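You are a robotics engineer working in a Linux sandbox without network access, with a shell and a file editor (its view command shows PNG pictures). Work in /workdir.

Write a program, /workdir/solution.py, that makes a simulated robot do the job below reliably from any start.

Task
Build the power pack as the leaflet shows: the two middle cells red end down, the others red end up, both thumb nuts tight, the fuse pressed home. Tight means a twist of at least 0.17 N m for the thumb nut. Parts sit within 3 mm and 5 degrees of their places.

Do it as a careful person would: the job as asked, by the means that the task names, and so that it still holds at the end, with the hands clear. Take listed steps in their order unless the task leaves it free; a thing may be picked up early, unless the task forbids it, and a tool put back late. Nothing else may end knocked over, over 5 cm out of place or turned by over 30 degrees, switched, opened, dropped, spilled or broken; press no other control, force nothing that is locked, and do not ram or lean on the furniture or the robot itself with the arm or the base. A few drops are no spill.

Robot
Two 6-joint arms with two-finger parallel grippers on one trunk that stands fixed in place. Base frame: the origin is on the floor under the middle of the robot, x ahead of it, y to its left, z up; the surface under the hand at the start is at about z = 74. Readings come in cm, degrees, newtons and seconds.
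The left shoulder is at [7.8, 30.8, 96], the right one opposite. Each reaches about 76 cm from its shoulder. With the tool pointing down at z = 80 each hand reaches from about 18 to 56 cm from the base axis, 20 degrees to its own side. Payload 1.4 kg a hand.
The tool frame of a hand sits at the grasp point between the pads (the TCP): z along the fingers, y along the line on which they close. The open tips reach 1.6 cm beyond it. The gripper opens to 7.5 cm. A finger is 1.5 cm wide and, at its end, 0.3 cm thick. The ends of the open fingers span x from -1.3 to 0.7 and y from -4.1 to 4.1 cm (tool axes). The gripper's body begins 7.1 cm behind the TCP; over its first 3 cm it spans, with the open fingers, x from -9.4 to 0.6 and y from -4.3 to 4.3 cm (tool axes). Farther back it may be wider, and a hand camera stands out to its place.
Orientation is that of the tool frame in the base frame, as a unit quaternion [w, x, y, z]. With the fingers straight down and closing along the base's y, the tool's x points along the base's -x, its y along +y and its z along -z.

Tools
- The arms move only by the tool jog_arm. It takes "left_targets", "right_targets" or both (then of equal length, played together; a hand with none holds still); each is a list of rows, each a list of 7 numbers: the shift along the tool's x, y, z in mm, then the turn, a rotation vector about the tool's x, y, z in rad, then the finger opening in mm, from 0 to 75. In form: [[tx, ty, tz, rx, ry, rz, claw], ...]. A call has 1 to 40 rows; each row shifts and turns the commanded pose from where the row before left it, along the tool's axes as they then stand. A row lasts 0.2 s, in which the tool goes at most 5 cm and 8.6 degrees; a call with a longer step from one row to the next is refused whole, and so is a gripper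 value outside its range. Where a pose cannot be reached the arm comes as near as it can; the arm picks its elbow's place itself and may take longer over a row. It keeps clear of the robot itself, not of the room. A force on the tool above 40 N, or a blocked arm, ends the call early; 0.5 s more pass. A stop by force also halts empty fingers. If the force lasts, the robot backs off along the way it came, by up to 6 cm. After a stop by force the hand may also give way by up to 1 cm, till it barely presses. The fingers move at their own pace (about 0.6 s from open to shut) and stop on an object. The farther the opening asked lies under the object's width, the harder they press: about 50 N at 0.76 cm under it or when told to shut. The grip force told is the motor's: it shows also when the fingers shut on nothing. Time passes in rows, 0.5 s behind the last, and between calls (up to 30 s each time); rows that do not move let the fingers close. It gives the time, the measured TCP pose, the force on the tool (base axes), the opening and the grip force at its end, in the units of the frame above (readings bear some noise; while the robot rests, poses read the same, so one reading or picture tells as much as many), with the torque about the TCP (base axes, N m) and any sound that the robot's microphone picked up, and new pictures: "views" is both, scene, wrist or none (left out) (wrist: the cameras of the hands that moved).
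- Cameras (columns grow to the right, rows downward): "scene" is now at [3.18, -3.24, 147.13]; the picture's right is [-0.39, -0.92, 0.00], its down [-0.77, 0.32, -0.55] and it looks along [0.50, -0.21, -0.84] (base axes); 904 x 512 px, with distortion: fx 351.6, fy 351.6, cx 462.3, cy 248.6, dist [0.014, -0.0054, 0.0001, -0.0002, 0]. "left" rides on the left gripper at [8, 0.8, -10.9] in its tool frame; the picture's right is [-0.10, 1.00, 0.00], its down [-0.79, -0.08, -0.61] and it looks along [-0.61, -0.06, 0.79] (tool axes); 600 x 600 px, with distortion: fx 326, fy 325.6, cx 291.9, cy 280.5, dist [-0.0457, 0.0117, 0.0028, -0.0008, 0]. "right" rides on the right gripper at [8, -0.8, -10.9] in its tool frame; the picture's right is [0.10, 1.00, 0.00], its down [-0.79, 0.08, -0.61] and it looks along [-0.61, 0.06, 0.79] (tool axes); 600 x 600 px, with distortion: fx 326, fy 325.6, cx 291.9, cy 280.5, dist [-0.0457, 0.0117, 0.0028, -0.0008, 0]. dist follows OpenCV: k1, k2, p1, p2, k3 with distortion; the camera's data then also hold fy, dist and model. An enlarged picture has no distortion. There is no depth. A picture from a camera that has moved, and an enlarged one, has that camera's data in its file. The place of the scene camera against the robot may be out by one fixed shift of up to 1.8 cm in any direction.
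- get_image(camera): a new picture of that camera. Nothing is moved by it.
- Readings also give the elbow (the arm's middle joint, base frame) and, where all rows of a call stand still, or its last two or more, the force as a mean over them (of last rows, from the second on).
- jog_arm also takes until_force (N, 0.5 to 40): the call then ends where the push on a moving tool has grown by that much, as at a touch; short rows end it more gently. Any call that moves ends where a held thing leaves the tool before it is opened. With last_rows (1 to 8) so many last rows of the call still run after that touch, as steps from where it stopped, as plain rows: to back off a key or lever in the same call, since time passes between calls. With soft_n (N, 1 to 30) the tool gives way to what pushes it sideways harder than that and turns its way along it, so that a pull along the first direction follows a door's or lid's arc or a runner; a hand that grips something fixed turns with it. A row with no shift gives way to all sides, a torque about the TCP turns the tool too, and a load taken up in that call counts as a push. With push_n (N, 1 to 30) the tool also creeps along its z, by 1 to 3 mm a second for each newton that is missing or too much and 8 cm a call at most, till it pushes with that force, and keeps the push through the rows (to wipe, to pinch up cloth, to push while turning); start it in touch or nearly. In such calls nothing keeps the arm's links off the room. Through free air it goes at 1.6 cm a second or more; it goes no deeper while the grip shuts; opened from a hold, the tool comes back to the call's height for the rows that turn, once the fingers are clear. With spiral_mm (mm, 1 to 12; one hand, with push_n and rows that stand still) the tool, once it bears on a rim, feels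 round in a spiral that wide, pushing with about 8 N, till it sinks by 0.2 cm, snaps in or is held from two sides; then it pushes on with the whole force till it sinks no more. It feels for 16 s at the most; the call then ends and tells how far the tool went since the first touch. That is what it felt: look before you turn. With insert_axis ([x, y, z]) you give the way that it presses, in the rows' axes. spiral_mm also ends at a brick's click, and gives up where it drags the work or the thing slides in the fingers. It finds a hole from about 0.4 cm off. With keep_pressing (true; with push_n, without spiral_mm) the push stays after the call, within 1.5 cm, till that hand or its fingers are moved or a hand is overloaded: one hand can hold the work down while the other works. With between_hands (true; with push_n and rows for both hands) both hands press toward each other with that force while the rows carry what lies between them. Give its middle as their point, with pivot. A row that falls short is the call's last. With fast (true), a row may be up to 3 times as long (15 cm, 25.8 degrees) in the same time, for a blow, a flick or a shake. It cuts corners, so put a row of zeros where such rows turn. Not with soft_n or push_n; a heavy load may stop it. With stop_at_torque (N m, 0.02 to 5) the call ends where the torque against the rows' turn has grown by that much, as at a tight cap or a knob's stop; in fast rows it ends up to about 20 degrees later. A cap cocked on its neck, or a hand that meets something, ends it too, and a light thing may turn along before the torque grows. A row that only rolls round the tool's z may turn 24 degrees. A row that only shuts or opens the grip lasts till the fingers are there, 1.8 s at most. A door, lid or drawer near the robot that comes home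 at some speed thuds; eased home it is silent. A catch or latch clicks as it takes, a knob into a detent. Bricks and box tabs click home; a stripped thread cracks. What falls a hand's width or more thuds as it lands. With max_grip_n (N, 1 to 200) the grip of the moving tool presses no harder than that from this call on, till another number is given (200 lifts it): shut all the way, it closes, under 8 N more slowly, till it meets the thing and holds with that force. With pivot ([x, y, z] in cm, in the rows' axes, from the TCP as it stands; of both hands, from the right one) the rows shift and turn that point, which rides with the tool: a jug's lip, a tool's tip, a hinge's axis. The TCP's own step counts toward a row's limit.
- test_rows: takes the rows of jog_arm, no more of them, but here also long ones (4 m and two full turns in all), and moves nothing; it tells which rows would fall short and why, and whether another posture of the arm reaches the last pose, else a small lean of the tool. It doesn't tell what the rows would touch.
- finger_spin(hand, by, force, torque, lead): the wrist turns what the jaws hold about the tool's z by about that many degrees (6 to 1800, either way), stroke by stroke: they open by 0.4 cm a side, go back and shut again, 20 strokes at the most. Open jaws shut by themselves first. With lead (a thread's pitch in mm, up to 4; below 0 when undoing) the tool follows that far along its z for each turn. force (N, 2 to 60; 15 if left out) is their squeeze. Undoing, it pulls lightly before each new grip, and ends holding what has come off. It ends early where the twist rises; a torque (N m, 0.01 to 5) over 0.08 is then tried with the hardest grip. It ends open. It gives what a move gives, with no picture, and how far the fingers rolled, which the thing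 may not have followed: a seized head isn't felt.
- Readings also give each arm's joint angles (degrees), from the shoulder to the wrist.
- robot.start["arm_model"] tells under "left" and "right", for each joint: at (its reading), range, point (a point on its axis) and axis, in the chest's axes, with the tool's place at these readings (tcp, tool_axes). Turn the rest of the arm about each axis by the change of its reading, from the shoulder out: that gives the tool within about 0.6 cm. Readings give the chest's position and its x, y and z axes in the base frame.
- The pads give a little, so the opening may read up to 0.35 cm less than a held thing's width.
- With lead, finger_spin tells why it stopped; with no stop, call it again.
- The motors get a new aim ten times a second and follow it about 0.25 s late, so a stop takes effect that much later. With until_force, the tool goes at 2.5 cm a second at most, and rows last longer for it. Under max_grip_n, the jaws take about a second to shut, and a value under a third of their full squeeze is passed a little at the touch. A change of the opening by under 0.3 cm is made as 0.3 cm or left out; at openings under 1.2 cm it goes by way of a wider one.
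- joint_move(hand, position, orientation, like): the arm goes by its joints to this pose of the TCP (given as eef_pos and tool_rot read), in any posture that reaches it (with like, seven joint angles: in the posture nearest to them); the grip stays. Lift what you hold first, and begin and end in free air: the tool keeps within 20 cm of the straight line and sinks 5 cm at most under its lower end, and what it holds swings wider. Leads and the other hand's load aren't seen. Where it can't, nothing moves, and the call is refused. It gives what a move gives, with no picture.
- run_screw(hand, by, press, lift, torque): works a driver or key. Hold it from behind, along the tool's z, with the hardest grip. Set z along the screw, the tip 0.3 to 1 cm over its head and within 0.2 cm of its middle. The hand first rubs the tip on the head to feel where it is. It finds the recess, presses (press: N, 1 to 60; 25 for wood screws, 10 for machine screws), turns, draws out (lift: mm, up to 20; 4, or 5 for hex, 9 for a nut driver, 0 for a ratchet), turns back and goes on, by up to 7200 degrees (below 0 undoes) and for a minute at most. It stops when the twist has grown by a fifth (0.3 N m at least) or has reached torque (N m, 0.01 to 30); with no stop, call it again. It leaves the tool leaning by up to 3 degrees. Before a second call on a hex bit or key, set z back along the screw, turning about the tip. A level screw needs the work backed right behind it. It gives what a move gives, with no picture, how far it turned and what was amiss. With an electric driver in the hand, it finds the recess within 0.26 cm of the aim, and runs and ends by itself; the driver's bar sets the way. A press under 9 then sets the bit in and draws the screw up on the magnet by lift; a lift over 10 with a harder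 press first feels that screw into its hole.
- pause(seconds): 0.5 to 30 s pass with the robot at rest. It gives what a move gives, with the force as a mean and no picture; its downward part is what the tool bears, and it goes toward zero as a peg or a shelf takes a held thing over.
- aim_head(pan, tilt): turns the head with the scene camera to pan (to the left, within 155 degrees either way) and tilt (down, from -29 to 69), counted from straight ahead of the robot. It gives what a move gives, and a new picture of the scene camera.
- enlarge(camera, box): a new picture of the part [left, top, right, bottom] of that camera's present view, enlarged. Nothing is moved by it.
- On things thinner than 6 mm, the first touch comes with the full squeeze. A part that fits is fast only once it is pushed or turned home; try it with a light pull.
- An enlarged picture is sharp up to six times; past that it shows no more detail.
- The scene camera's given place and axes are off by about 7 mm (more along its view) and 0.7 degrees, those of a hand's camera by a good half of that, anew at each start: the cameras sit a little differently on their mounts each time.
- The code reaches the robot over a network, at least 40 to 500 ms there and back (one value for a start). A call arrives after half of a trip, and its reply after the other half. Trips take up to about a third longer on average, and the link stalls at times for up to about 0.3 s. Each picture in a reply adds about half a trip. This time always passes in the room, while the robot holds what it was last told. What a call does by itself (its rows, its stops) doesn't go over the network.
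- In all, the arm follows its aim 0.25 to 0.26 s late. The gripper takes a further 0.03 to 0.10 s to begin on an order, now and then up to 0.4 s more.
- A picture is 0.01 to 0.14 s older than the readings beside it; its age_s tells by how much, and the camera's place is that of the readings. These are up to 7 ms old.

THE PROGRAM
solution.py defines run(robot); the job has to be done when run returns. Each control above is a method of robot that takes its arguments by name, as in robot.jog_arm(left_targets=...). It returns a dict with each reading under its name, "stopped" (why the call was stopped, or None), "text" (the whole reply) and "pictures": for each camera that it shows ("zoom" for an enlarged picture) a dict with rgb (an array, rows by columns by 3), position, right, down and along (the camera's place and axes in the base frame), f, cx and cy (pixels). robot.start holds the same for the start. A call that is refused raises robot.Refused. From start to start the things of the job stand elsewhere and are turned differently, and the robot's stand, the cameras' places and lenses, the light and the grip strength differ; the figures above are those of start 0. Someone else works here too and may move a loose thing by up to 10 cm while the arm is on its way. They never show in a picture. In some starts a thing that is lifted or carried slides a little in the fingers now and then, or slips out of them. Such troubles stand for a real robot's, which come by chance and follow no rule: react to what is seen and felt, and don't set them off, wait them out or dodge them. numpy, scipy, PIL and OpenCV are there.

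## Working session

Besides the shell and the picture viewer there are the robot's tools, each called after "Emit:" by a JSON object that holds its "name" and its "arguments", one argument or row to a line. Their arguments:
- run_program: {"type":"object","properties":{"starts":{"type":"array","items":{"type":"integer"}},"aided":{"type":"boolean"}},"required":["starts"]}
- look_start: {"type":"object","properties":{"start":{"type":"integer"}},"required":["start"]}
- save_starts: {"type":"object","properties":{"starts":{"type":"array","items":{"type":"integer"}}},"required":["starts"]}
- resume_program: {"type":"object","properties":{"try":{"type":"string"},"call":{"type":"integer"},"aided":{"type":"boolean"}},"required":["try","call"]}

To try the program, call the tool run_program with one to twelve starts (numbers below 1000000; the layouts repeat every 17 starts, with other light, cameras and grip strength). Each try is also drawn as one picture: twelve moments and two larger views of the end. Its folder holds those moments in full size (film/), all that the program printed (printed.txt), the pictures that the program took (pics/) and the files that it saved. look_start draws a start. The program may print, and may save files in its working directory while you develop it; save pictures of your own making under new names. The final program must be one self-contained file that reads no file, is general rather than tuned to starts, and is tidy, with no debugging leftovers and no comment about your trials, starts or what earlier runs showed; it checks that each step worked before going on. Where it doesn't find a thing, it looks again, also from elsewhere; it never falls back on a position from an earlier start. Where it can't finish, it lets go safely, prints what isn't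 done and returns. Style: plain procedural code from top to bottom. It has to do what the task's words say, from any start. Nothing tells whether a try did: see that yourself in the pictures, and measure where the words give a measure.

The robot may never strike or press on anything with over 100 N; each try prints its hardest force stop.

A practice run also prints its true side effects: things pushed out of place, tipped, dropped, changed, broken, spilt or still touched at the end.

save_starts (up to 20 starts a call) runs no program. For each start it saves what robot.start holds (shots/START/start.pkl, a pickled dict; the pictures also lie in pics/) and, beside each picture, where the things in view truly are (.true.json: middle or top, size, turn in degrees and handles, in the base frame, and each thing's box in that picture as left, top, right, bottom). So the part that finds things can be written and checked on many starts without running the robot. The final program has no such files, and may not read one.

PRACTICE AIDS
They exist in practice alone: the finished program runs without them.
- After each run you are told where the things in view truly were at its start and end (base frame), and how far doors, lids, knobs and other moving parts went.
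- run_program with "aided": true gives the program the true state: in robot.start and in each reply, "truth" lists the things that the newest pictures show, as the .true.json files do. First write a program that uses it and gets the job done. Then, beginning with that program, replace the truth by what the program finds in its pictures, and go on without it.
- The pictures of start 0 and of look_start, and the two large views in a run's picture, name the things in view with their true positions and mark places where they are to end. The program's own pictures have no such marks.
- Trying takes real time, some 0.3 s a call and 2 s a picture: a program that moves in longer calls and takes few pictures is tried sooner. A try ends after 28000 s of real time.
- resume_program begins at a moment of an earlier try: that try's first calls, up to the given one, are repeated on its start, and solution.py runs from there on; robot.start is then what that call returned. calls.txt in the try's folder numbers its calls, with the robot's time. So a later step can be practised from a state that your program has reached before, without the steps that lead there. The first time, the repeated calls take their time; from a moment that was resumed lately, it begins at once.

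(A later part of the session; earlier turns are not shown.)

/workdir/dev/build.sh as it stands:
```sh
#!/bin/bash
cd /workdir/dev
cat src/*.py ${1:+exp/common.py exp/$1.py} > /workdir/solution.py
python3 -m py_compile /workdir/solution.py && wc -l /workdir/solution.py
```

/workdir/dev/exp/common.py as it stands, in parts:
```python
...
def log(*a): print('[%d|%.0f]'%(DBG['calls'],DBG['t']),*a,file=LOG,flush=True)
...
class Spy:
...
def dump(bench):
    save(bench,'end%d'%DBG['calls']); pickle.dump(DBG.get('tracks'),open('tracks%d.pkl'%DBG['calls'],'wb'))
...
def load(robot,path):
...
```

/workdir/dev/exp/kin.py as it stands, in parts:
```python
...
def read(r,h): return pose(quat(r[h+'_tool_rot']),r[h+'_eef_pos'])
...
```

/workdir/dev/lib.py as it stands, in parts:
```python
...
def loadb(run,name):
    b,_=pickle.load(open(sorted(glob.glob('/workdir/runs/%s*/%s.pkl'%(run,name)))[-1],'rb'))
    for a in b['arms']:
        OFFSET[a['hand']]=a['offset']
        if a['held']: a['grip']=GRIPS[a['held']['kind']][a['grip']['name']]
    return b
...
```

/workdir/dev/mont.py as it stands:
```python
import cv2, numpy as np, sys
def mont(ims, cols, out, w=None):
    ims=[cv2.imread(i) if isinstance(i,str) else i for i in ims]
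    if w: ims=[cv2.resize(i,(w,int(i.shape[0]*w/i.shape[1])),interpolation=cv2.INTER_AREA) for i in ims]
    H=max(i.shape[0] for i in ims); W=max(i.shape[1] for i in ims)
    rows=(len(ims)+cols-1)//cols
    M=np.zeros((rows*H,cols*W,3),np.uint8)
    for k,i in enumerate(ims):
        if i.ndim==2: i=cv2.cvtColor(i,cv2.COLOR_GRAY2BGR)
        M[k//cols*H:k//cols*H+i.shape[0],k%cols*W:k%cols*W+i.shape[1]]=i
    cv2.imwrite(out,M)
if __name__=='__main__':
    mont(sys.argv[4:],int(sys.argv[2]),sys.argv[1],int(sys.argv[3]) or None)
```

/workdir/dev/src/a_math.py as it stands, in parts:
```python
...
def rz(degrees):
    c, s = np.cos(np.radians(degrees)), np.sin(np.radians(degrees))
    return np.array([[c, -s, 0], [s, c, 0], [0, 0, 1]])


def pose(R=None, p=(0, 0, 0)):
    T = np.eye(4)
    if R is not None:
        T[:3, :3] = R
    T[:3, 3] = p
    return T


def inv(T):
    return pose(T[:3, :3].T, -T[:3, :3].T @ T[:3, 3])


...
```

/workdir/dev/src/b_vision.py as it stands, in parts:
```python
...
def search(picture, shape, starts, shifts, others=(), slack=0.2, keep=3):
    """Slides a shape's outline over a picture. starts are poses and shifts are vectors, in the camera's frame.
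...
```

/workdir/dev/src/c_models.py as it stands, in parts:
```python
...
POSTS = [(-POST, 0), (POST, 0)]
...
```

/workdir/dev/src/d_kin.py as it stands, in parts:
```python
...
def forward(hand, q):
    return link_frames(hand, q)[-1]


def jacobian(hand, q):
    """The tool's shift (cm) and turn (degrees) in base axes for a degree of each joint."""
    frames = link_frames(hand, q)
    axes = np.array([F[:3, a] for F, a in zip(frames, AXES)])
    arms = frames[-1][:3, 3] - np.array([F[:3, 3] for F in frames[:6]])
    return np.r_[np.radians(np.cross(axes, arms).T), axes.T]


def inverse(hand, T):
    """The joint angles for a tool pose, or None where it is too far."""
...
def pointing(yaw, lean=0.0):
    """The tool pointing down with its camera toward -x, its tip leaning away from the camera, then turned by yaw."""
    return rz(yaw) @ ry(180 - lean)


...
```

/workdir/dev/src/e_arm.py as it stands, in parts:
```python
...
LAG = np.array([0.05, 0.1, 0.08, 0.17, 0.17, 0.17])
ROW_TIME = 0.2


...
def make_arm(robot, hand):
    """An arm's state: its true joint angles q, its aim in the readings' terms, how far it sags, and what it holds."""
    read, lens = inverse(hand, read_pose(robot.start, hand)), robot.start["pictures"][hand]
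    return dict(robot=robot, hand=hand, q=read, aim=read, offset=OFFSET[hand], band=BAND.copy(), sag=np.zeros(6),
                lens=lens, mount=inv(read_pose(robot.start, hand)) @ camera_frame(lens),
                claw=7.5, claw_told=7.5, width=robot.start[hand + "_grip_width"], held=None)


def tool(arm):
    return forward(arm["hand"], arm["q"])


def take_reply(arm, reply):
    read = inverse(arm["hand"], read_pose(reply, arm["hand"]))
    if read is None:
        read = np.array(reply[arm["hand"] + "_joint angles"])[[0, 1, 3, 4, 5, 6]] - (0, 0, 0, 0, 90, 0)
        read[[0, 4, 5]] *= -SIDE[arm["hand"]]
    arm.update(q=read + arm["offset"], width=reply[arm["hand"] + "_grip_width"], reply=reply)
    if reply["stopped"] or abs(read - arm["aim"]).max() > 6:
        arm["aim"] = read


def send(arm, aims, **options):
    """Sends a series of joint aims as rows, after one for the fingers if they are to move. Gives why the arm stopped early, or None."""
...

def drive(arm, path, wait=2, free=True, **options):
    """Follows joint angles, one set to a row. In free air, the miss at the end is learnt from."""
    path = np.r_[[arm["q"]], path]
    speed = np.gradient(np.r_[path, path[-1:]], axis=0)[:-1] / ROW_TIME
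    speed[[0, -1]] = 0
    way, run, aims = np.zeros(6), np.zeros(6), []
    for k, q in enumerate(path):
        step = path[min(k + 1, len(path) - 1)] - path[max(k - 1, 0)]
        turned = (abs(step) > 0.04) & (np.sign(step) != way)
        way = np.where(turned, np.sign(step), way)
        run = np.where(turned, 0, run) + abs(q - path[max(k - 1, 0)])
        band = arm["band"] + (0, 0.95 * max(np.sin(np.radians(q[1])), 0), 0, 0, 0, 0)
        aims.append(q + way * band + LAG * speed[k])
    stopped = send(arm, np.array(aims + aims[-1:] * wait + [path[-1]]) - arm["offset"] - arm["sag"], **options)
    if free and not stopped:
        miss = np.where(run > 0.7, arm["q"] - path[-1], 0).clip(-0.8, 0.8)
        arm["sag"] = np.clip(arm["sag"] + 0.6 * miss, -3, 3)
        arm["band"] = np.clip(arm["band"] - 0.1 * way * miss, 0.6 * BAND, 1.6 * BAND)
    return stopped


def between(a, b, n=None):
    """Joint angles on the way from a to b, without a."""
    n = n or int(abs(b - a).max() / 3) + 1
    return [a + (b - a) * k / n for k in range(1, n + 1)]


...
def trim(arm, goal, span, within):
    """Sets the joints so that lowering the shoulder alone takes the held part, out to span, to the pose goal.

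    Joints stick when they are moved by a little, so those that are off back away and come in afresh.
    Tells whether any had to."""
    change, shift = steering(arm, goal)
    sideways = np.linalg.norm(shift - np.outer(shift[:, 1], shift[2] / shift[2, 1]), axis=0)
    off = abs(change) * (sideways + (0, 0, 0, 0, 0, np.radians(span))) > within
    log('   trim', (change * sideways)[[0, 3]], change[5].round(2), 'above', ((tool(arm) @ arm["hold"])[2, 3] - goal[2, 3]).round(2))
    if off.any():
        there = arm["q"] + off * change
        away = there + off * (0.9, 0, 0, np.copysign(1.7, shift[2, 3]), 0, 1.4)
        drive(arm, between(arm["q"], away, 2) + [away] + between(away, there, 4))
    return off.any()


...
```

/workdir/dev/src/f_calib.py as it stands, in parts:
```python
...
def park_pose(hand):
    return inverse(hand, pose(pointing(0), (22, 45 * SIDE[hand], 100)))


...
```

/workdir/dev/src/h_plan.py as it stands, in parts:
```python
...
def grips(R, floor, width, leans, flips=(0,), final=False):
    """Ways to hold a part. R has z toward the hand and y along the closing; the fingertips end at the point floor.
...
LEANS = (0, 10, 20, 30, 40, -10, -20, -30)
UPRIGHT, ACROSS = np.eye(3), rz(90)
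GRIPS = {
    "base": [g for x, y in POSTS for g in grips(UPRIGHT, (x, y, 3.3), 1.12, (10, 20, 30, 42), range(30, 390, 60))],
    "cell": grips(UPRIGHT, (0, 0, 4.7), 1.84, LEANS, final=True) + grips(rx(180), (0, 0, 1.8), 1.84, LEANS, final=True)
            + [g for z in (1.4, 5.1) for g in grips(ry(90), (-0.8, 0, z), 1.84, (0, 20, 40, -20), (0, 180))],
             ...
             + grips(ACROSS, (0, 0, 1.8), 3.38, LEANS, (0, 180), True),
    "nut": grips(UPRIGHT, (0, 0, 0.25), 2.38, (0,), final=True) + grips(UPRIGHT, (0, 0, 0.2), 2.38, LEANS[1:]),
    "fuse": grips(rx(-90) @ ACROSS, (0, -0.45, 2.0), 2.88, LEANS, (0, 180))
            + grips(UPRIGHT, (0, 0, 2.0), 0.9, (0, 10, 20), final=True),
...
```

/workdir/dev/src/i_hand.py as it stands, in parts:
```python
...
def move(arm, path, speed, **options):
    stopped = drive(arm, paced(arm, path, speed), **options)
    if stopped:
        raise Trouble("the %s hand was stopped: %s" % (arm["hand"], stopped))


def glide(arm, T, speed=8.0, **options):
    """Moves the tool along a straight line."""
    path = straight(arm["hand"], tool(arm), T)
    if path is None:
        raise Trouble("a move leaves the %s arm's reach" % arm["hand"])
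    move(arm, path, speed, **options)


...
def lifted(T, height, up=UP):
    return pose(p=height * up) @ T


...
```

```bash
cd /workdir; grep -h "lag \[" runs/028_start9/log.txt runs/027_start9/log.txt | cut -c1-200 | tail -14; grep -h "first\|a0" runs/026_start9/log.txt | head -2 | cut -c1-260; python3 - <<'E'
import pickle
d=pickle.load(open('/workdir/shots/9/start.pkl','rb')); print(d.keys()); print(d['text'][:1500])
E
```

```text
[444|1016] soft a 174.3 yaw -87.0 lag [-0.5  0.8 -1.   0.9 -0.2  1.6] tau [ 0.49 -1.04 -2.74 -2.31 -0.09 -0.15] [-5.5, -8.0, 0.0] 2.27 4.8
[446|1018] soft a -171.1 yaw -87.1 lag [-0.7  0.9 -1.   1.5 -0.4  1.6] tau [-0.32 -0.78 -1.56 -1.27  0.19 -0.01] [-3.8, -3.5, -0.4] 2.35 6.0
[448|1021] soft a -155.3 yaw -87.0 lag [-0.6  0.8 -0.4  2.4  0.1  0.9] tau [-0.35 -0.75 -2.41 -2.21  0.12 -0.13] [-7.0, -6.6, 0.4] 1.93 6.3
[450|1025] soft a -136.8 yaw -83.8 lag [0. 0. 0. 0. 0. 0.] tau [-0.27  0.16  0.17  0.09  0.08 -0.  ] [-0.1, 0.7, 0.3] 0.0 0.0
[452|1026] soft a -136.2 yaw -83.7 lag [0. 0. 0. 0. 0. 0.] tau [ 0.41 -0.81 -1.05 -0.66 -0.17  0.01] [-1.4, -2.8, -1.2] 0.0 0.0
[454|1029] soft a -109.8 yaw -83.6 lag [ 0.1 -0.9  2.4  1.7 -0.3  1.2] tau [-0.16  1.65  2.84  2.19  0.14 -0.07] [6.0, 6.7, 1.4] 0.0 0.1
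[461|1043] hard a 129.8 yaw -83.4 lag [ 0.   1.4 -2.2  2.1 -1.   0.6] tau [ 0.49 -0.34 -0.86 -0.54 -0.08 -0.11] [-0.9, -2.7, -0.4] 2.16 53.1
[463|1045] hard a 130.2 yaw -84.9 lag [-0.1  2.3 -3.4  3.2 -0.9  1.5] tau [ 0.13 -0.51 -2.34 -1.77 -0.13 -0.2 ] [-5.2, -6.6, 0.4] 2.13 52.9
[465|1047] hard a 131.0 yaw -87.0 lag [-0.   2.4 -3.6  3.5 -0.9  2.2] tau [ 0.42 -0.63 -2.07 -1.54 -0.3  -0.1 ] [-3.6, -6.0, 0.0] 2.13 53.5
[467|1049] hard a 133.9 yaw -88.3 lag [-0.   2.5 -3.8  3.4 -0.9  2.2] tau [ 0.66 -0.98 -2.66 -1.96 -0.25 -0.12] [-4.1, -7.5, -0.3] 2.13 53.2
[469|1052] hard a 136.9 yaw -88.3 lag [-0.1  2.8 -4.2  3.6 -1.   2.3] tau [ 0.57 -0.93 -2.8  -2.19 -0.16 -0.16] [-4.7, -7.8, 0.2] 2.13 52.6
[471|1054] hard a 137.6 yaw -89.7 lag [-0.1  2.4 -3.5  3.  -0.9  2.3] tau [ 0.69 -0.72 -2.48 -1.98 -0.21 -0.11] [-4.0, -7.5, 0.4] 2.13 53.0
[473|1056] hard a 138.3 yaw -92.7 lag [-0.2  2.3 -3.4  3.  -1.1  1.8] tau [ 0.29 -0.68 -2.62 -2.05  0.01 -0.22] [-5.6, -7.7, 0.3] 2.13 52.9
[475|1058] hard a 139.3 yaw -96.2 lag [-0.2  2.4 -3.6  2.9 -1.2  2.4] tau [ 0.67 -0.93 -2.68 -2.2  -0.26 -0.08] [-4.2, -7.7, 0.3] 2.13 53.1
[351|0] a0 134.95675669515637 [ 51.  42.  77.  62.  -1. -87.]
[352|726] first stopped in row 23 (right hand): the torque grew by the amount asked; the commanded pose is now the measured one [ 0.41  0.13  0.2   0.19 -0.07] J6 42.6 lag 0.00 [-7.2, -5.1, -1.9] [-0.26, 0.16, -0.03] 2.27
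dict_keys(['stopped', 'text', 'time_s', 'left_eef_pos', 'left_tool_rot', 'left_force', 'left_ft_torque', 'left_grip_width', 'left_grip_force', 'left_joint angles', 'left_elbow', 'right_eef_pos', 'right_tool_rot', 'right_force', 'right_ft_torque', 'right_grip_width', 'right_grip_force', 'right_joint angles', 'right_elbow', 'chest position', 'chest axes', 'head pan, tilt', 'pictures', 'arm_model'])
time_s: 0.0
left_eef_pos: [32.16, 9.57, 96.14]
left_tool_rot: [0.003, 0.001, 1.0, 0.002]
left_force: [-0.1, 0.4, 0.2]
left_ft_torque: [0.0, -0.03, -0.04]
left_grip_width: 7.5
left_grip_force: 0.2
left_joint angles: [33.9, 21.1, 0.0, 83.7, 75.0, 90.4, 33.8]
left_elbow: [15.51, 23.59, 120.62]
right_eef_pos: [30.65, -24.73, 96.13]
right_tool_rot: [0.001, -0.004, 1.0, 0.006]
right_force: [-0.3, -0.3, -0.4]
right_ft_torque: [0.03, 0.04, -0.03]
right_grip_width: 7.5
right_grip_force: 0.0
right_joint angles: [9.9, 5.0, 0.0, 103.7, 71.2, 89.3, 9.6]
right_elbow: [10.19, -29.3, 122.3]
chest position: [-0.01, 0.01, 96.01]
chest axes: [[1.0, 0.0004, 0.0], [-0.0004, 1.0, 0.0], [0.0, 0.0, 1.0]]
head pan, tilt: [-15.2, 64.0]
```

```bash
cd /workdir; cut -c1-230 runs/028_start9/log.txt | grep -v "pack score" | tail -32
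```

```text
[437|1006] hard J6 -89.7 yaw -86.5 [-86.0] [-14.0] lag [-0.3 -0.1  0.2 -0.4 -0.  -0.1] [1.7, 2.0, 1.9] [0.01, 0.1, 0.04] [-0.18 -0.19  0.14] 2.13
[439|1009] 8 J6 -83.0 yaw -86.6 [-86.0] [-21.0] lag [-0.3  1.  -1.2  0.2  0.1  1.2] [-3.8, -5.6, 0.3] [-0.29, 0.16, 0.09] [-0.2  -0.17  0.14] 2.13
[441|1011] 16 J6 -74.8 yaw -86.6 [-86.0] [-29.0] lag [-0.4  0.9 -1.   0.1 -0.1  0.9] [-5.7, -7.4, -0.1] [-0.04, 0.14, 0.11] [-0.22 -0.14  0.15] 2.13
[443|1014] 24 J6 -67.4 yaw -86.9 [-86.0] [-37.0] lag [-0.4  0.9 -1.1  0.3 -0.2  1.2] [-4.6, -8.3, 0.3] [-0.12, 0.16, 0.14] [-0.24 -0.11  0.16] 2.13
[445|1016] 28 J6 -63.8 yaw -86.7 [-86.0] [-41.0] lag [-0.5  1.  -1.3  0.4 -0.2  1.5] [-5.9, -8.0, 0.7] [-0.04, 0.12, 0.15] [-0.24 -0.09  0.15] 2.13
[447|1019] 32 J6 -59.8 yaw -86.7 [-86.0] [-45.0] lag [-0.6  0.9 -1.1  0.3 -0.3  1.2] [-5.2, -7.7, -0.6] [-0.06, 0.19, 0.11] [-0.25 -0.08  0.15] 2.13
[449|1021] 36 J6 -56.0 yaw -87.0 [-86.0] [-49.0] lag [-0.5  0.8 -0.9  0.1 -0.3  1.3] [-3.2, -4.3, -1.1] [-0.01, 0.13, 0.14] [-0.26 -0.07  0.14] 2.13
[451|1024] 40 J6 -52.7 yaw -86.9 [-86.0] [-52.0] lag [-0.4  0.9 -1.1  0.2 -0.2  1.7] [-3.6, -5.3, 0.2] [-0.09, 0.18, 0.16] [-0.26 -0.05  0.14] 2.13
[453|1026] 44 J6 -49.0 yaw -86.9 [-86.0] [-56.0] lag [-0.5  1.  -1.4  0.5 -0.3  1.8] [-6.4, -7.5, 0.5] [-0.07, 0.1, 0.16] [-0.26 -0.03  0.15] 2.13
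[455|1029] 48 J6 -45.2 yaw -87.4 [-87.0] [-60.0] lag [-0.6  0.8 -0.9  0.2 -0.3  1.7] [-3.9, -4.6, -0.2] [-0.11, 0.22, 0.21] [-0.26 -0.02  0.16] 2.13
[457|1031] 52 J6 -41.8 yaw -87.3 [-87.0] [-64.0] lag [-0.6  0.7 -0.9  0.1 -0.4  2.1] [-6.9, -9.2, 0.3] [-0.02, 0.07, 0.24] [-0.26  0.    0.15] 2.13
[459|1034] 56 J6 -38.5 yaw -87.4 [-87.0] [-67.0] lag [-0.6  0.9 -1.2  0.3 -0.3  2.4] [-6.9, -8.7, 0.3] [-0.08, 0.06, 0.23] [-0.26  0.02  0.15] 2.13
[461|1036] 60 J6 -35.1 yaw -88.3 [-88.0] [-71.0] lag [-0.6  1.  -1.3  0.4 -0.4  2.8] [-6.5, -8.4, 0.4] [-0.07, 0.1, 0.29] [-0.26  0.03  0.14] 2.13
[463|1039] 64 J6 -31.2 yaw -91.9 [-91.0] [-75.0] lag [-0.5  0.9 -1.   0.3 -0.3  2.5] [-6.4, -8.5, -0.5] [-0.11, 0.1, 0.27] [-0.26  0.03  0.15] 2.13
[463|1039] SAVED snug call 463
[465|1041] press1 J6 -30.6 yaw -91.6 [-91.0] [-76.0] lag [-0.3  0.5  1.4 -1.5 -0.4  1.9] [3.4, 2.5, 3.9] [-0.02, 0.33, 0.21] [-0.26  0.04  0.14] 2.13
[467|1044] press2 J6 -30.3 yaw -91.6 [-91.0] [-76.0] lag [-0.4  1.2  2.6 -3.4 -0.5  1.6] [5.8, 6.4, 10.0] [-0.11, 0.36, 0.19] [-0.26  0.05  0.14] 2.13
[469|1046] 65.5 J6 -29.8 yaw -91.9 [-91.0] [-77.0] lag [-0.6  2.2  1.4 -3.1 -0.5  2.4] [2.4, 2.1, 8.8] [-0.07, 0.48, 0.31] [-0.26  0.05  0.12] 2.13
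[471|1049] 67.0 J6 -28.8 yaw -91.9 [-91.0] [-78.0] lag [-0.6  2.4  1.  -2.8 -0.6  2.9] [-1.3, -2.3, 6.6] [-0.1, 0.36, 0.35] [-0.26  0.05  0.13] 2.13
[473|1051] 68.5 J6 -27.4 yaw -92.3 [-92.0] [-79.0] lag [-0.6  2.4  0.9 -2.8 -0.6  2.8] [-1.1, -2.1, 6.9] [-0.11, 0.36, 0.36] [-0.26  0.06  0.14] 2.13
[475|1054] 70.0 J6 -26.2 yaw -92.5 [-92.0] [-81.0] lag [-0.6  2.5  0.8 -2.7 -0.5  3. ] [-3.4, -5.3, 4.7] [-0.05, 0.25, 0.42] [-0.26  0.06  0.14] 2.13
[477|1056] 71.5 J6 -24.8 yaw -93.0 [-92.0] [-82.0] lag [-0.6  2.7  0.4 -2.4 -0.6  3. ] [-3.2, -4.7, 6.0] [-0.07, 0.33, 0.39] [-0.26  0.07  0.14] 2.13
[479|1059] 73.0 J6 -23.3 yaw -93.6 [-93.0] [-84.0] lag [-0.6  2.7  0.4 -2.4 -0.6  2.9] [-3.5, -5.6, 6.1] [-0.06, 0.26, 0.38] [-0.26  0.07  0.15] 2.13
[481|1061] 74.5 J6 -21.7 yaw -94.5 [-94.0] [-85.0] lag [-0.6  2.9  0.1 -2.1 -0.7  2.6] [-5.2, -7.3, 4.7] [-0.03, 0.18, 0.35] [-0.26  0.08  0.16] 2.13
[483|1064] 76.0 J6 -20.6 yaw -94.8 [-94.0] [-87.0] lag [-0.6  2.9  0.  -2.1 -0.7  2.9] [-6.6, -8.0, 5.2] [-0.01, 0.21, 0.41] [-0.26  0.08  0.15] 2.13
```

```bash
cd /workdir/dev; cat > an25.py <<'E'
from lib import *
import re
b=loadb('026_start9','n12'); arm=b['arms'][0]; T0=tool(arm); q0=arm['q']
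D=[]
for l in open('../runs/028_start9/log.txt'):
    m=re.search(r'J6 (\S+) .*lag \[(.*?)\] \[(.*?)\] \[(.*?)\]',l)
    if m:
        q=inverse('right',T0@pose(rz(float(m[1])-q0[5])))
        D.append((q,np.array(m[2].split(),float),np.array(eval(m[3])),np.array(eval(m[4]))))
def wrench(q,tau):
    J=jacobian('right',q); J=np.r_[np.degrees(J[:3])/100,J[3:]]
    return -np.linalg.solve(J.T,tau),J
def res(x): return np.concatenate([wrench(q,x[:6]*(lag+x[6:]))[0][:3]-F for q,lag,F,T in D]+[x[6:]/.2,(x[4:6]-.12)/.03])
r=least_squares(res,np.r_[1.4,1.4,1.4,.17,.12,.12,np.zeros(6)]); print(r.x,np.degrees(r.x[:6]),np.std(r.fun))
for q,lag,F,T in D[::3]: print(wrench(q,r.x[:6]*(lag+r.x[6:]))[0],F,T)
E
python3 an25.py
```

```text
[ 0.09  0.83  0.42  0.42  0.12  0.12  0.01  0.33 -0.   -0.17  0.    0.01] [ 5.34 47.65 24.1  24.13  6.88  6.83] 1.0377870436753314
[ 0.24  0.45  1.19 -0.27  0.25 -0.03] [1.7 2.  1.9] [0.01 0.1  0.04]
[-4.82 -6.61 -0.24  1.6  -1.23  0.45] [-4.6 -8.3  0.3] [-0.12  0.16  0.14]
[-4.3  -5.85  0.04  1.35 -1.06  0.4 ] [-3.2 -4.3 -1.1] [-0.01  0.13  0.14]
[-4.64 -6.26 -0.21  1.47 -1.17  0.42] [-3.9 -4.6 -0.2] [-0.11  0.22  0.21]
[-6.45 -8.73 -0.91  2.08 -1.68  0.57] [-6.5 -8.4  0.4] [-0.07  0.1   0.29]
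[ 6.62  7.35  8.95 -2.61  2.44 -0.01] [ 5.8  6.4 10. ] [-0.11  0.36  0.19]
[-1.35 -2.56  6.92 -0.13  0.33  0.38] [-1.1 -2.1  6.9] [-0.11  0.36  0.36]
[-3.96 -5.62  5.92  0.69 -0.41  0.45] [-3.5 -5.6  6.1] [-0.06  0.26  0.38]
```

```bash
cd /workdir/dev; cat > exp/e20.py <<'E'
def run(robot):
    robot=Spy(robot); rng=np.random.default_rng(0); D=[]
    for h,T in (('right',pose(pointing(40),(34,-8,88))),('left',pose(pointing(30,20),(40,10,90)))):
        arm=make_arm(robot,h); move(arm,between(arm['q'],inverse(h,T)),20); q0=arm['aim'].copy()
        for k in range(45):
            send(arm,[q0+rng.uniform(-1.3,1.3,6)]*4); r=arm['reply']
            D.append((h,arm['q'],arm['aim']-arm['q'],r[h+'_force'],r[h+'_ft_torque']))
        move(arm,between(arm['q'],park_pose(h)),20)
    pickle.dump(D,open('kp.pkl','wb'))
E
./build.sh e20
```

```text
1869 /workdir/solution.py
```

Emit:
{"name": "run_program", "arguments": {
  "starts": [9]
}}

```text
start 9: the program ran to its end; ended at 149 s after 94 calls; force stops 0; side effects: none; picture: runs/030_start9/film.png
truly, at the start (base frame, cm): pack base middle [36.7, -3.4, 78.9], turned -87.0 degrees; cell middle [38.5, 26.1, 77.2], turned 122.0 degrees; cell middle [44.0, 13.4, 77.6], turned -102.0 degrees; cell middle [43.1, 8.9, 77.6], turned -102.0 degrees; cell middle [39.7, 19.0, 77.6], turned -102.0 degrees; cell middle [38.7, 14.5, 77.6], turned -102.0 degrees; cell middle [25.5, -0.1, 77.2], turned 32.0 degrees; spacer frame middle [23.7, 17.6, 74.4], turned -92.0 degrees; wide contact cap middle [47.0, -6.9, 74.6], turned 167.0 degrees; narrow contact cap middle [29.0, -15.8, 74.6], turned 83.0 degrees; protection board middle [35.1, -40.3, 75.4], turned -60.0 degrees; thumb nut middle [20.6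, 3.2, 74.7], turned -110.0 degrees; thumb nut middle [30.3, -27.0, 74.7], turned 180.0 degrees; fuse middle [47.7, -25.0, 74.4], turned -97.0 degrees; board rest middle [37.2, -22.2, 75.0], turned -90.0 degrees; cell holder middle [41.4, 14.0, 74.8], turned -102.0 degrees
truly, at the end (base frame, cm): pack base middle [36.7, -3.4, 78.9], turned -87.0 degrees; cell middle [38.5, 26.1, 77.2], turned 122.0 degrees; cell middle [44.0, 13.4, 77.6], turned -102.0 degrees; cell middle [43.1, 8.9, 77.6], turned -102.0 degrees; cell middle [39.7, 19.0, 77.6], turned -102.0 degrees; cell middle [38.7, 14.5, 77.6], turned -102.0 degrees; cell middle [25.5, -0.1, 77.2], turned 32.0 degrees; spacer frame middle [23.7, 17.6, 74.4], turned -92.0 degrees; wide contact cap middle [47.0, -6.9, 74.6], turned 167.0 degrees; narrow contact cap middle [29.0, -15.8, 74.6], turned 83.0 degrees; protection board middle [35.1, -40.3, 75.4], turned -60.0 degrees; thumb nut middle [20.6, 3.2, 74.7], turned -110.0 degrees; thumb nut middle [30.3, -27.0, 74.7], turned 180.0 degrees; fuse middle [47.7, -25.0, 74.4], turned -97.0 degrees; blue plug middle [23.1, 41.5, 74.6], turned -90.0 degrees; white plug middle [22.9, 37.0, 74.6], turned -90.0 degrees
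```

```bash
cd /workdir/dev; cat > an26.py <<'E'
from lib import *
D=pickle.load(open('../runs/030_start9/kp.pkl','rb'))
for h in ('right','left'):
    d=[x for x in D if x[0]==h]; L=np.array([x[2] for x in d]); W=np.array([x[3]+x[4] for x in d]); q=np.mean([x[1] for x in d],0)
    A=np.linalg.lstsq(np.c_[L,np.ones(len(L))],W,rcond=None)[0]; print(h,q,'res',(np.c_[L,np.ones(len(L))]@A-W).std(0)); print(A[:6].T.round(3),'lag sd',L.std(0))
    J=jacobian(h,q); J=np.r_[np.degrees(J[:3])/100,J[3:]]
    print('J^-T');print(-np.linalg.inv(J.T).round(2)); print('J^T A'); print((-J.T@A[:6].T).round(2))
E
python3 an26.py
```

```text
right [38.41 31.45 87.85 61.26  0.13 -1.7 ] res [1.42 1.11 0.67 0.02 0.02 0.02]
[[ 0.78 -2.42  3.19  1.27  0.71  0.32]
 [-1.97 -1.81  2.35  1.01  0.69 -0.07]
 [-0.26  0.83  1.41  0.01  0.4  -0.01]
 [ 0.   -0.   -0.01  0.04  0.07 -0.  ]
 [-0.    0.    0.   -0.04  0.07  0.01]
 [-0.    0.   -0.   -0.   -0.    0.1 ]] lag sd [0.29 0.72 0.64 0.47 0.47 0.54]
J^-T
[[ 1.55 -2.97  4.66 -1.68 -0.01  1.55]
 [-1.96 -2.36  3.7  -1.34  0.02 -1.96]
 [-0.    1.05  2.46 -3.52 -0.   -0.  ]
 [ 0.32  0.6  -0.81  0.84  0.78  0.33]
 [ 0.26 -0.75  1.03 -1.06  0.62  0.26]
 [-0.11  0.01 -0.01  0.01 -0.01  0.89]]
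J^T A
[[ 0.72 -0.03  0.04 -0.   -0.04 -0.  ]
 [-0.13  0.03  0.79  0.19  0.2   0.01]
 [-0.24 -0.77  1.49  0.55  0.37  0.05]
 [-0.13 -0.77  0.88  0.44  0.21  0.04]
 [-0.33  0.01 -0.03  0.    0.12 -0.04]
 [ 0.09 -0.01  0.01 -0.   -0.01  0.11]]
left [-32.39  24.42  92.52  53.92 -17.55 -60.98] res [1.39 1.18 0.76 0.02 0.03 0.03]
[[-1.27 -1.96  2.46  1.37 -0.65  0.43]
 [-1.59  1.47 -1.84 -1.05  0.16 -0.48]
 [-0.34  0.9   1.83  0.35 -0.24 -0.03]
 [ 0.    0.01 -0.01 -0.04  0.08 -0.03]
 [-0.01  0.   -0.01 -0.06 -0.07 -0.01]
 [-0.02 -0.   -0.01 -0.01  0.01  0.09]] lag sd [0.35 0.7  0.7  0.65 0.51 0.44]
J^-T
[[-1.39 -3.06  4.4  -0.91 -0.22 -1.44]
 [-2.18  2.19 -3.2   1.69 -0.35 -2.26]
 [ 0.    0.88  2.8  -3.68  0.    0.  ]
 [ 0.37 -0.51  0.74 -0.83  0.89  0.25]
 [-0.24 -0.74  1.16 -1.22 -0.57 -0.16]
 [ 0.02 -0.13  0.21 -0.39  0.16  1.05]]
J^T A
[[ 0.81 -0.11  0.14  0.09  0.06 -0.01]
 [-0.14  0.18  0.88  0.31 -0.12  0.05]
 [-0.15 -0.51  1.41  0.68 -0.24  0.21]
 [-0.06 -0.59  0.79  0.5  -0.15  0.18]
 [-0.35  0.06 -0.03 -0.03  0.06 -0.04]
 [ 0.01 -0.1   0.12  0.08 -0.02  0.12]]
```

```bash
cd /workdir/dev; sed -i 's/    if reply\["stopped"\] or abs(read - arm\["aim"\]).max() > 6:/    if reply["stopped"]:/' src/e_arm.py; cat > exp/e21.py <<'E'
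def run(robot):
    robot=Spy(robot); rng=np.random.default_rng(0); D=[]
    for h,T in (('right',pose(pointing(0),(46,-35,75.5))),('right',pose(pointing(80),(46,-35,75.5))),('left',pose(pointing(-40,15),(38,40,75.5)))):
        if h=='left' or not D: arm=make_arm(robot,h); arm['claw']=0
        move(arm,between(arm['q'],inverse(h,lifted(T,14))),20); glide(arm,lifted(T,3)); glide(arm,lifted(T,-1.5),3,free=False); q0=arm['q'].copy(); J=jacobian(h,q0); Jv=np.degrees(J[:3])/100
        for F in [(0,0,f) for f in (5,10,15,20,25,20,10)]+[(*rng.uniform(-7,7,2),rng.uniform(12,24)) for _ in range(10)]:
            d=-Jv.T@np.array(F,float)/np.array([.8,.8,.65,.17,.12,.12])
            s=send(arm,between(arm['aim'],q0+d,4)+[q0+d]*4); r=arm['reply']
            D.append((h,arm['q'],arm['aim']-arm['q'],r[h+'_force'],r[h+'_ft_torque']))
            log(h,np.round(F),'lag',arm['aim']-arm['q'],'dq',arm['q']-q0,r[h+'_force'],r[h+'_ft_torque'],tool(arm)[:3,3]-forward(h,q0)[:3,3])
            if s: break
        send(arm,between(arm['aim'],q0,6)); glide(arm,lifted(T,14))
    pickle.dump(D,open('kp.pkl','wb'))
E
./build.sh e21
```

```text
1873 /workdir/solution.py
```

Emit:
{"name": "run_program", "arguments": {
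  "starts": [9]
}}

```text
start 9: the program ran to its end; ended at 82 s after 30 calls; force stops 1, the hardest at 40 N; side effects: none; picture: runs/031_start9/film.png
truly, at the start (base frame, cm): pack base middle [36.7, -3.4, 78.9], turned -87.0 degrees; cell middle [38.5, 26.1, 77.2], turned 122.0 degrees; cell middle [44.0, 13.4, 77.6], turned -102.0 degrees; cell middle [43.1, 8.9, 77.6], turned -102.0 degrees; cell middle [39.7, 19.0, 77.6], turned -102.0 degrees; cell middle [38.7, 14.5, 77.6], turned -102.0 degrees; cell middle [25.5, -0.1, 77.2], turned 32.0 degrees; spacer frame middle [23.7, 17.6, 74.4], turned -92.0 degrees; wide contact cap middle [47.0, -6.9, 74.6], turned 167.0 degrees; narrow contact cap middle [29.0, -15.8, 74.6], turned 83.0 degrees; protection board middle [35.1, -40.3, 75.4], turned -60.0 degrees; thumb nut middle [20.6, 3.2, 74.7], turned -110.0 degrees; thumb nut middle [30.3, -27.0, 74.7], turned 180.0 degrees; fuse middle [47.7, -25.0, 74.4], turned -97.0 degrees; board rest middle [37.2, -22.2, 75.0], turned -90.0 degrees; cell holder middle [41.4, 14.0, 74.8], turned -102.0 degrees
truly, at the end (base frame, cm): pack base middle [36.7, -3.4, 78.9], turned -87.0 degrees; cell middle [38.5, 26.1, 77.2], turned 122.0 degrees; cell middle [44.0, 13.4, 77.6], turned -102.0 degrees; cell middle [43.1, 8.9, 77.6], turned -102.0 degrees; cell middle [39.7, 19.0, 77.6], turned -102.0 degrees; cell middle [38.7, 14.5, 77.6], turned -102.0 degrees; cell middle [25.5, -0.1, 77.2], turned 32.0 degrees; spacer frame middle [23.7, 17.6, 74.4], turned -92.0 degrees; wide contact cap middle [47.0, -6.9, 74.6], turned 167.0 degrees; narrow contact cap middle [29.0, -15.8, 74.6], turned 83.0 degrees; protection board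 middle [35.1, -40.3, 75.4], turned -60.0 degrees; thumb nut middle [20.6, 3.2, 74.7], turned -110.0 degrees; thumb nut middle [30.3, -27.0, 74.7], turned 180.0 degrees; fuse middle [47.7, -25.0, 74.4], turned -97.0 degrees; blue lead middle [35.5, 41.7, 74.3]; white lead middle [35.5, 37.2, 74.3]
```

```bash
cd /workdir/dev; cut -c1-200 ../runs/031_start9/log.txt | sed 's/  */ /g' | awk 'NR<=9||(NR>17&&NR<=25)'; cat > an26.py <<'E'
from lib import *
D=pickle.load(open('../runs/031_start9/kp.pkl','rb'))
L=np.array([x[2] for x in D]); tau=np.array([-(np.degrees(jacobian(x[0],x[1])[:3])/100).T@x[3] for x in D])
for i in range(6): print(i,np.polyfit(L[:,i],tau[:,i],1),np.corrcoef(L[:,i],tau[:,i])[0,1].round(2),1/np.polyfit(tau[:,i],L[:,i],1)[0])
E
python3 an26.py
```

```text
[4|13] right [0 0 5] lag [-0.01 2.31 1.41 -1.3 -0.21 -0.01] dq [ 0.01 0.09 -0.05 0.07 0.01 0.01] [1.2, 0.7, 9.3] [0.05, -0.07, -0.01] [-0.03 0.01 -0.04]
[5|15] right [ 0 0 10] lag [ 0.03 4.79 2.22 -1.95 -0.4 0.03] dq [-0.03 0.02 0.49 -0.51 -0. -0.03] [3.8, -1.2, 17.5] [0.03, -0.09, -0.01] [-0.11 -0.01 -0.2 ]
[6|17] right [ 0 0 15] lag [ 0.12 7.18 2.98 -2.81 -0.51 0.01] dq [-0.12 0.03 1.09 -0.88 -0.09 -0.01] [3.2, -0.9, 24.6] [0.02, -0.09, -0.01] [-0.35 -0.02 -0.42]
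[7|20] right [ 0 0 20] lag [ 0.07 8.94 4.27 -3.92 -0.66 0.07] dq [-0.07 0.67 1.15 -1. -0.14 -0.07] [4.3, -1.1, 31.2] [0.02, -0.08, -0.01] [-0.57 0.05 -0.87]
[8|21] STOP jog_arm stopped in row 5 (right hand): the arm was blocked (hand on something outside); the commanded pose is now the measured one
[8|21] TEXT stops so far: 1
[8|21] right [ 0 0 25] lag [0. 0. 0. 0. 0. 0.] dq [-0.02 -0.43 0.79 -0.71 -0.04 -0.02] [-0.4, 0.4, 5.4] [0.01, -0.11, 0.0] [-0.06 0. -0.01]
[9|23] TEXT stops so far: 1
[10|27] TEXT stops so far: 1
[16|45] right [ 0 0 15] lag [ 0.1 6.38 4.02 -0.49 -5.17 0. ] dq [-0.1 0.76 0.45 -0.18 -0.32 -0.01] [1.7, 0.5, 27.9] [0.23, -0.02, -0.03] [-0.52 0.03 -0.68]
[17|47] TEXT stops so far: 1
[17|47] right [ 0 0 20] lag [-0.05 8.47 5.1 -0.24 -6.9 -0.07] dq [ 0.05 1.05 0.87 -0.65 -0.42 0.05] [1.5, -0.9, 35.8] [0.28, -0.12, -0.01] [-0.71 0.17 -1.02]
[18|48] STOP jog_arm stopped in row 4 (right hand): the arm was blocked (hand on something outside); the commanded pose is now the measured one
[18|48] TEXT stops so far: 2
[18|48] right [ 0 0 25] lag [0. 0. 0. 0. 0. 0.] dq [-0.01 -0.13 0.41 -0.29 -0.16 -0.01] [0.1, 0.6, 7.5] [0.09, -0.03, 0.01] [-0.11 0.04 -0.07]
[19|50] TEXT stops so far: 2
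[20|54] TEXT stops so far: 2
0 [-0.53  0.  ] -0.17 -18.577610835612518
1 [1.26 1.74] 0.98 1.3039876980089462
2 [1.3  0.78] 0.97 1.3882858985206976
3 [0.18 0.15] 0.57 0.568508139793069
4 [ 0.24 -0.03] 0.98 0.24723550452433923
5 [-0.22 -0.01] -0.25 -3.4703182227584626
```

```bash
cd /workdir/dev
python3 - <<'E'
import re
def sub(f,a,b):
    s=open('src/'+f).read(); assert s.count(a)==1,(f,a,s.count(a)); open('src/'+f,'w').write(s.replace(a,b))
sub('e_arm.py','ROW_TIME = 0.2\n','STIFFNESS = np.array([1.4, 1.4, 1.4, 0.175, 0.175, 0.12])\nROW_TIME = 0.2\n')
sub('e_arm.py','''    if reply["stopped"]:
        arm["aim"] = read

''','\n')
sub('e_arm.py','''        if reply["stopped"]:
            return reply["stopped"]
''','''        if reply["stopped"]:
            take_reply(arm, arm["robot"].pause(seconds=0.8))
            arm["aim"] = arm["q"] - arm["offset"] - arm["sag"]
            return reply["stopped"]
''')
sub('e_arm.py','''def drive(arm, path, wait=2, free=True, **options):
    """Follows joint angles, one set to a row. In free air, the miss at the end is learnt from."""
    path = np.r_[[arm["q"]], path]
''','''def drive(arm, path, wait=2, free=True, press=0.0, **options):
    """Follows joint angles, one set to a row, bearing straight down with press newtons.

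    In free air, the miss at the end is learnt from."""
    path = np.r_[[arm["q"]], path]
    load = -press * np.degrees(jacobian(arm["hand"], path[-1])[2]) / 100 / STIFFNESS
''')
sub('e_arm.py','''np.array(aims + aims[-1:] * wait + [path[-1]]) - arm["offset"] - arm["sag"], **options)
    if free and not stopped:
''','''np.array(aims + aims[-1:] * wait + [path[-1]]) + load - arm["offset"] - arm["sag"], **options)
    if free and not stopped:
        lost = arm["q"] - path[-1]
        arm["aim"] = arm["aim"] + np.where(abs(lost) > 4, lost, 0)
''')
sub('e_arm.py',"""    log('   trim', (change * sideways)[[0, 3]], change[5].round(2), 'above', ((tool(arm) @ arm["hold"])[2, 3] - goal[2, 3]).round(2))\n""",'')
sub('h_plan.py','''    "base": [g for x, y in POSTS for g in grips(UPRIGHT, (x, y, 3.3), 1.12, (10, 20, 30, 42), range(30, 390, 60))],
''','''    "base": [dict(g, up=-g["tool"][:3, 2]) for x, y in POSTS
             for g in grips(UPRIGHT, (x, y, 3.3), 1.12, (10, 20, 30, 40), range(30, 390, 60))],
''')
sub('h_plan.py','''    "nut": grips(UPRIGHT, (0, 0, 0.25), 2.38, (0,), final=True) + grips(UPRIGHT, (0, 0, 0.2), 2.38, LEANS[1:]),
''','''    "nut": grips(UPRIGHT, (0, 0, 0.25), 2.38, LEANS, final=True),
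''')
E
grep -n "lost" -B3 -A5 src/e_arm.py | head -30
```

```text
75-        aims.append(q + way * band + LAG * speed[k])
76-    stopped = send(arm, np.array(aims + aims[-1:] * wait + [path[-1]]) + load - arm["offset"] - arm["sag"], **options)
77-    if free and not stopped:
78:        lost = arm["q"] - path[-1]
79:        arm["aim"] = arm["aim"] + np.where(abs(lost) > 4, lost, 0)
80-        miss = np.where(run > 0.7, arm["q"] - path[-1], 0).clip(-0.8, 0.8)
81-        arm["sag"] = np.clip(arm["sag"] + 0.6 * miss, -3, 3)
82-        arm["band"] = np.clip(arm["band"] - 0.1 * way * miss, 0.6 * BAND, 1.6 * BAND)
83-    return stopped
84-
```

```bash
cd /workdir; grep -h "seated" runs/017_start9/log.txt runs/022_start9/log.txt runs/023_start9/log.txt | cut -c1-150; grep -h "ENTER\|SINK" runs/02[2-4]_start9/log.txt | cut -c1-150
```

```text
[59|154] middle cell 1 seated [-0.03  0.1   1.68  0.09  0.15 -0.18] 0.99 [ 0.05 -0.    0.   -0.32 -0.51  0.45]
[86|216] middle cell 2 seated [-0.04 -0.01  1.86 -0.08  0.34  0.08] 1.0 [ 0.03 -0.01 -0.09  0.18 -0.36  1.78]
[104|252] outer cell 1 seated [ 0.25 -0.01  2.07 -0.13 -2.49  0.36] 0.91 [-0.09  0.03 -0.09  0.13  1.29 -0.02]
[122|286] outer cell 2 seated [ 0.26 -0.23  1.66 -0.65 -0.85  0.06] 0.91 [-0.13  0.04 -0.14  0.22  2.06  0.79]
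[140|322] outer cell 3 seated [-0.14 -0.1   1.48  0.1   0.25 -0.02] 0.92 [ 0.1  -0.06 -0.36  0.01  1.72  0.07]
[158|355] outer cell 4 seated [-0.11  0.08  2.13 -0.27  1.35  0.22] 0.91 [-0.08 -0.01 -0.23  0.12  2.51 -0.04]
[283|591] wide cap seated 0 0.72 [ 0.05 -0.03 -0.04 -0.43 -0.26 -0.15]
[305|630] narrow cap seated 0 0.58 [ 0.02 -0.   -0.03  0.38  0.44  0.28]
[331|679] board seated 0 0.98 [ 0.02 -0.03  0.01 -0.73 -0.46 -0.16]
[278|585]  ENTER wide cap [0 0] True [ 0.02 -0.1   0.16 -0.52 -0.8   0.15] [-0.9, -0.4, 0.9]
[279|587]  SINK True [ 0.02  0.04  0.15  0.04  0.08 -0.14] [2.4, 2.3, 2.6]
[300|624]  ENTER narrow cap [0 0] True [ 0.12 -0.12  0.12 -0.64 -0.64 -0.22] [1.3, 1.0, 0.3]
[301|626]  SINK True [-0.01 -0.02  0.05 -0.02  0.08  0.3 ] [0.2, 0.5, 0.6]
[324|667]  ENTER board [0 0] True [ 0.05 -0.12  2.27 -0.18 -0.52 -0.03] [1.2, 1.4, 0.5]
[327|674]  SINK True [ 0.02 -0.05 -0.08 -0.17 -0.07  0.12] [1.1, 1.3, 1.4]
[350|718]  ENTER thumb nut 1 [0 0] True [ 0.04  0.01  0.6  -0.27 -0.05  0.1 ] [-2.9, -2.4, -0.6]
```

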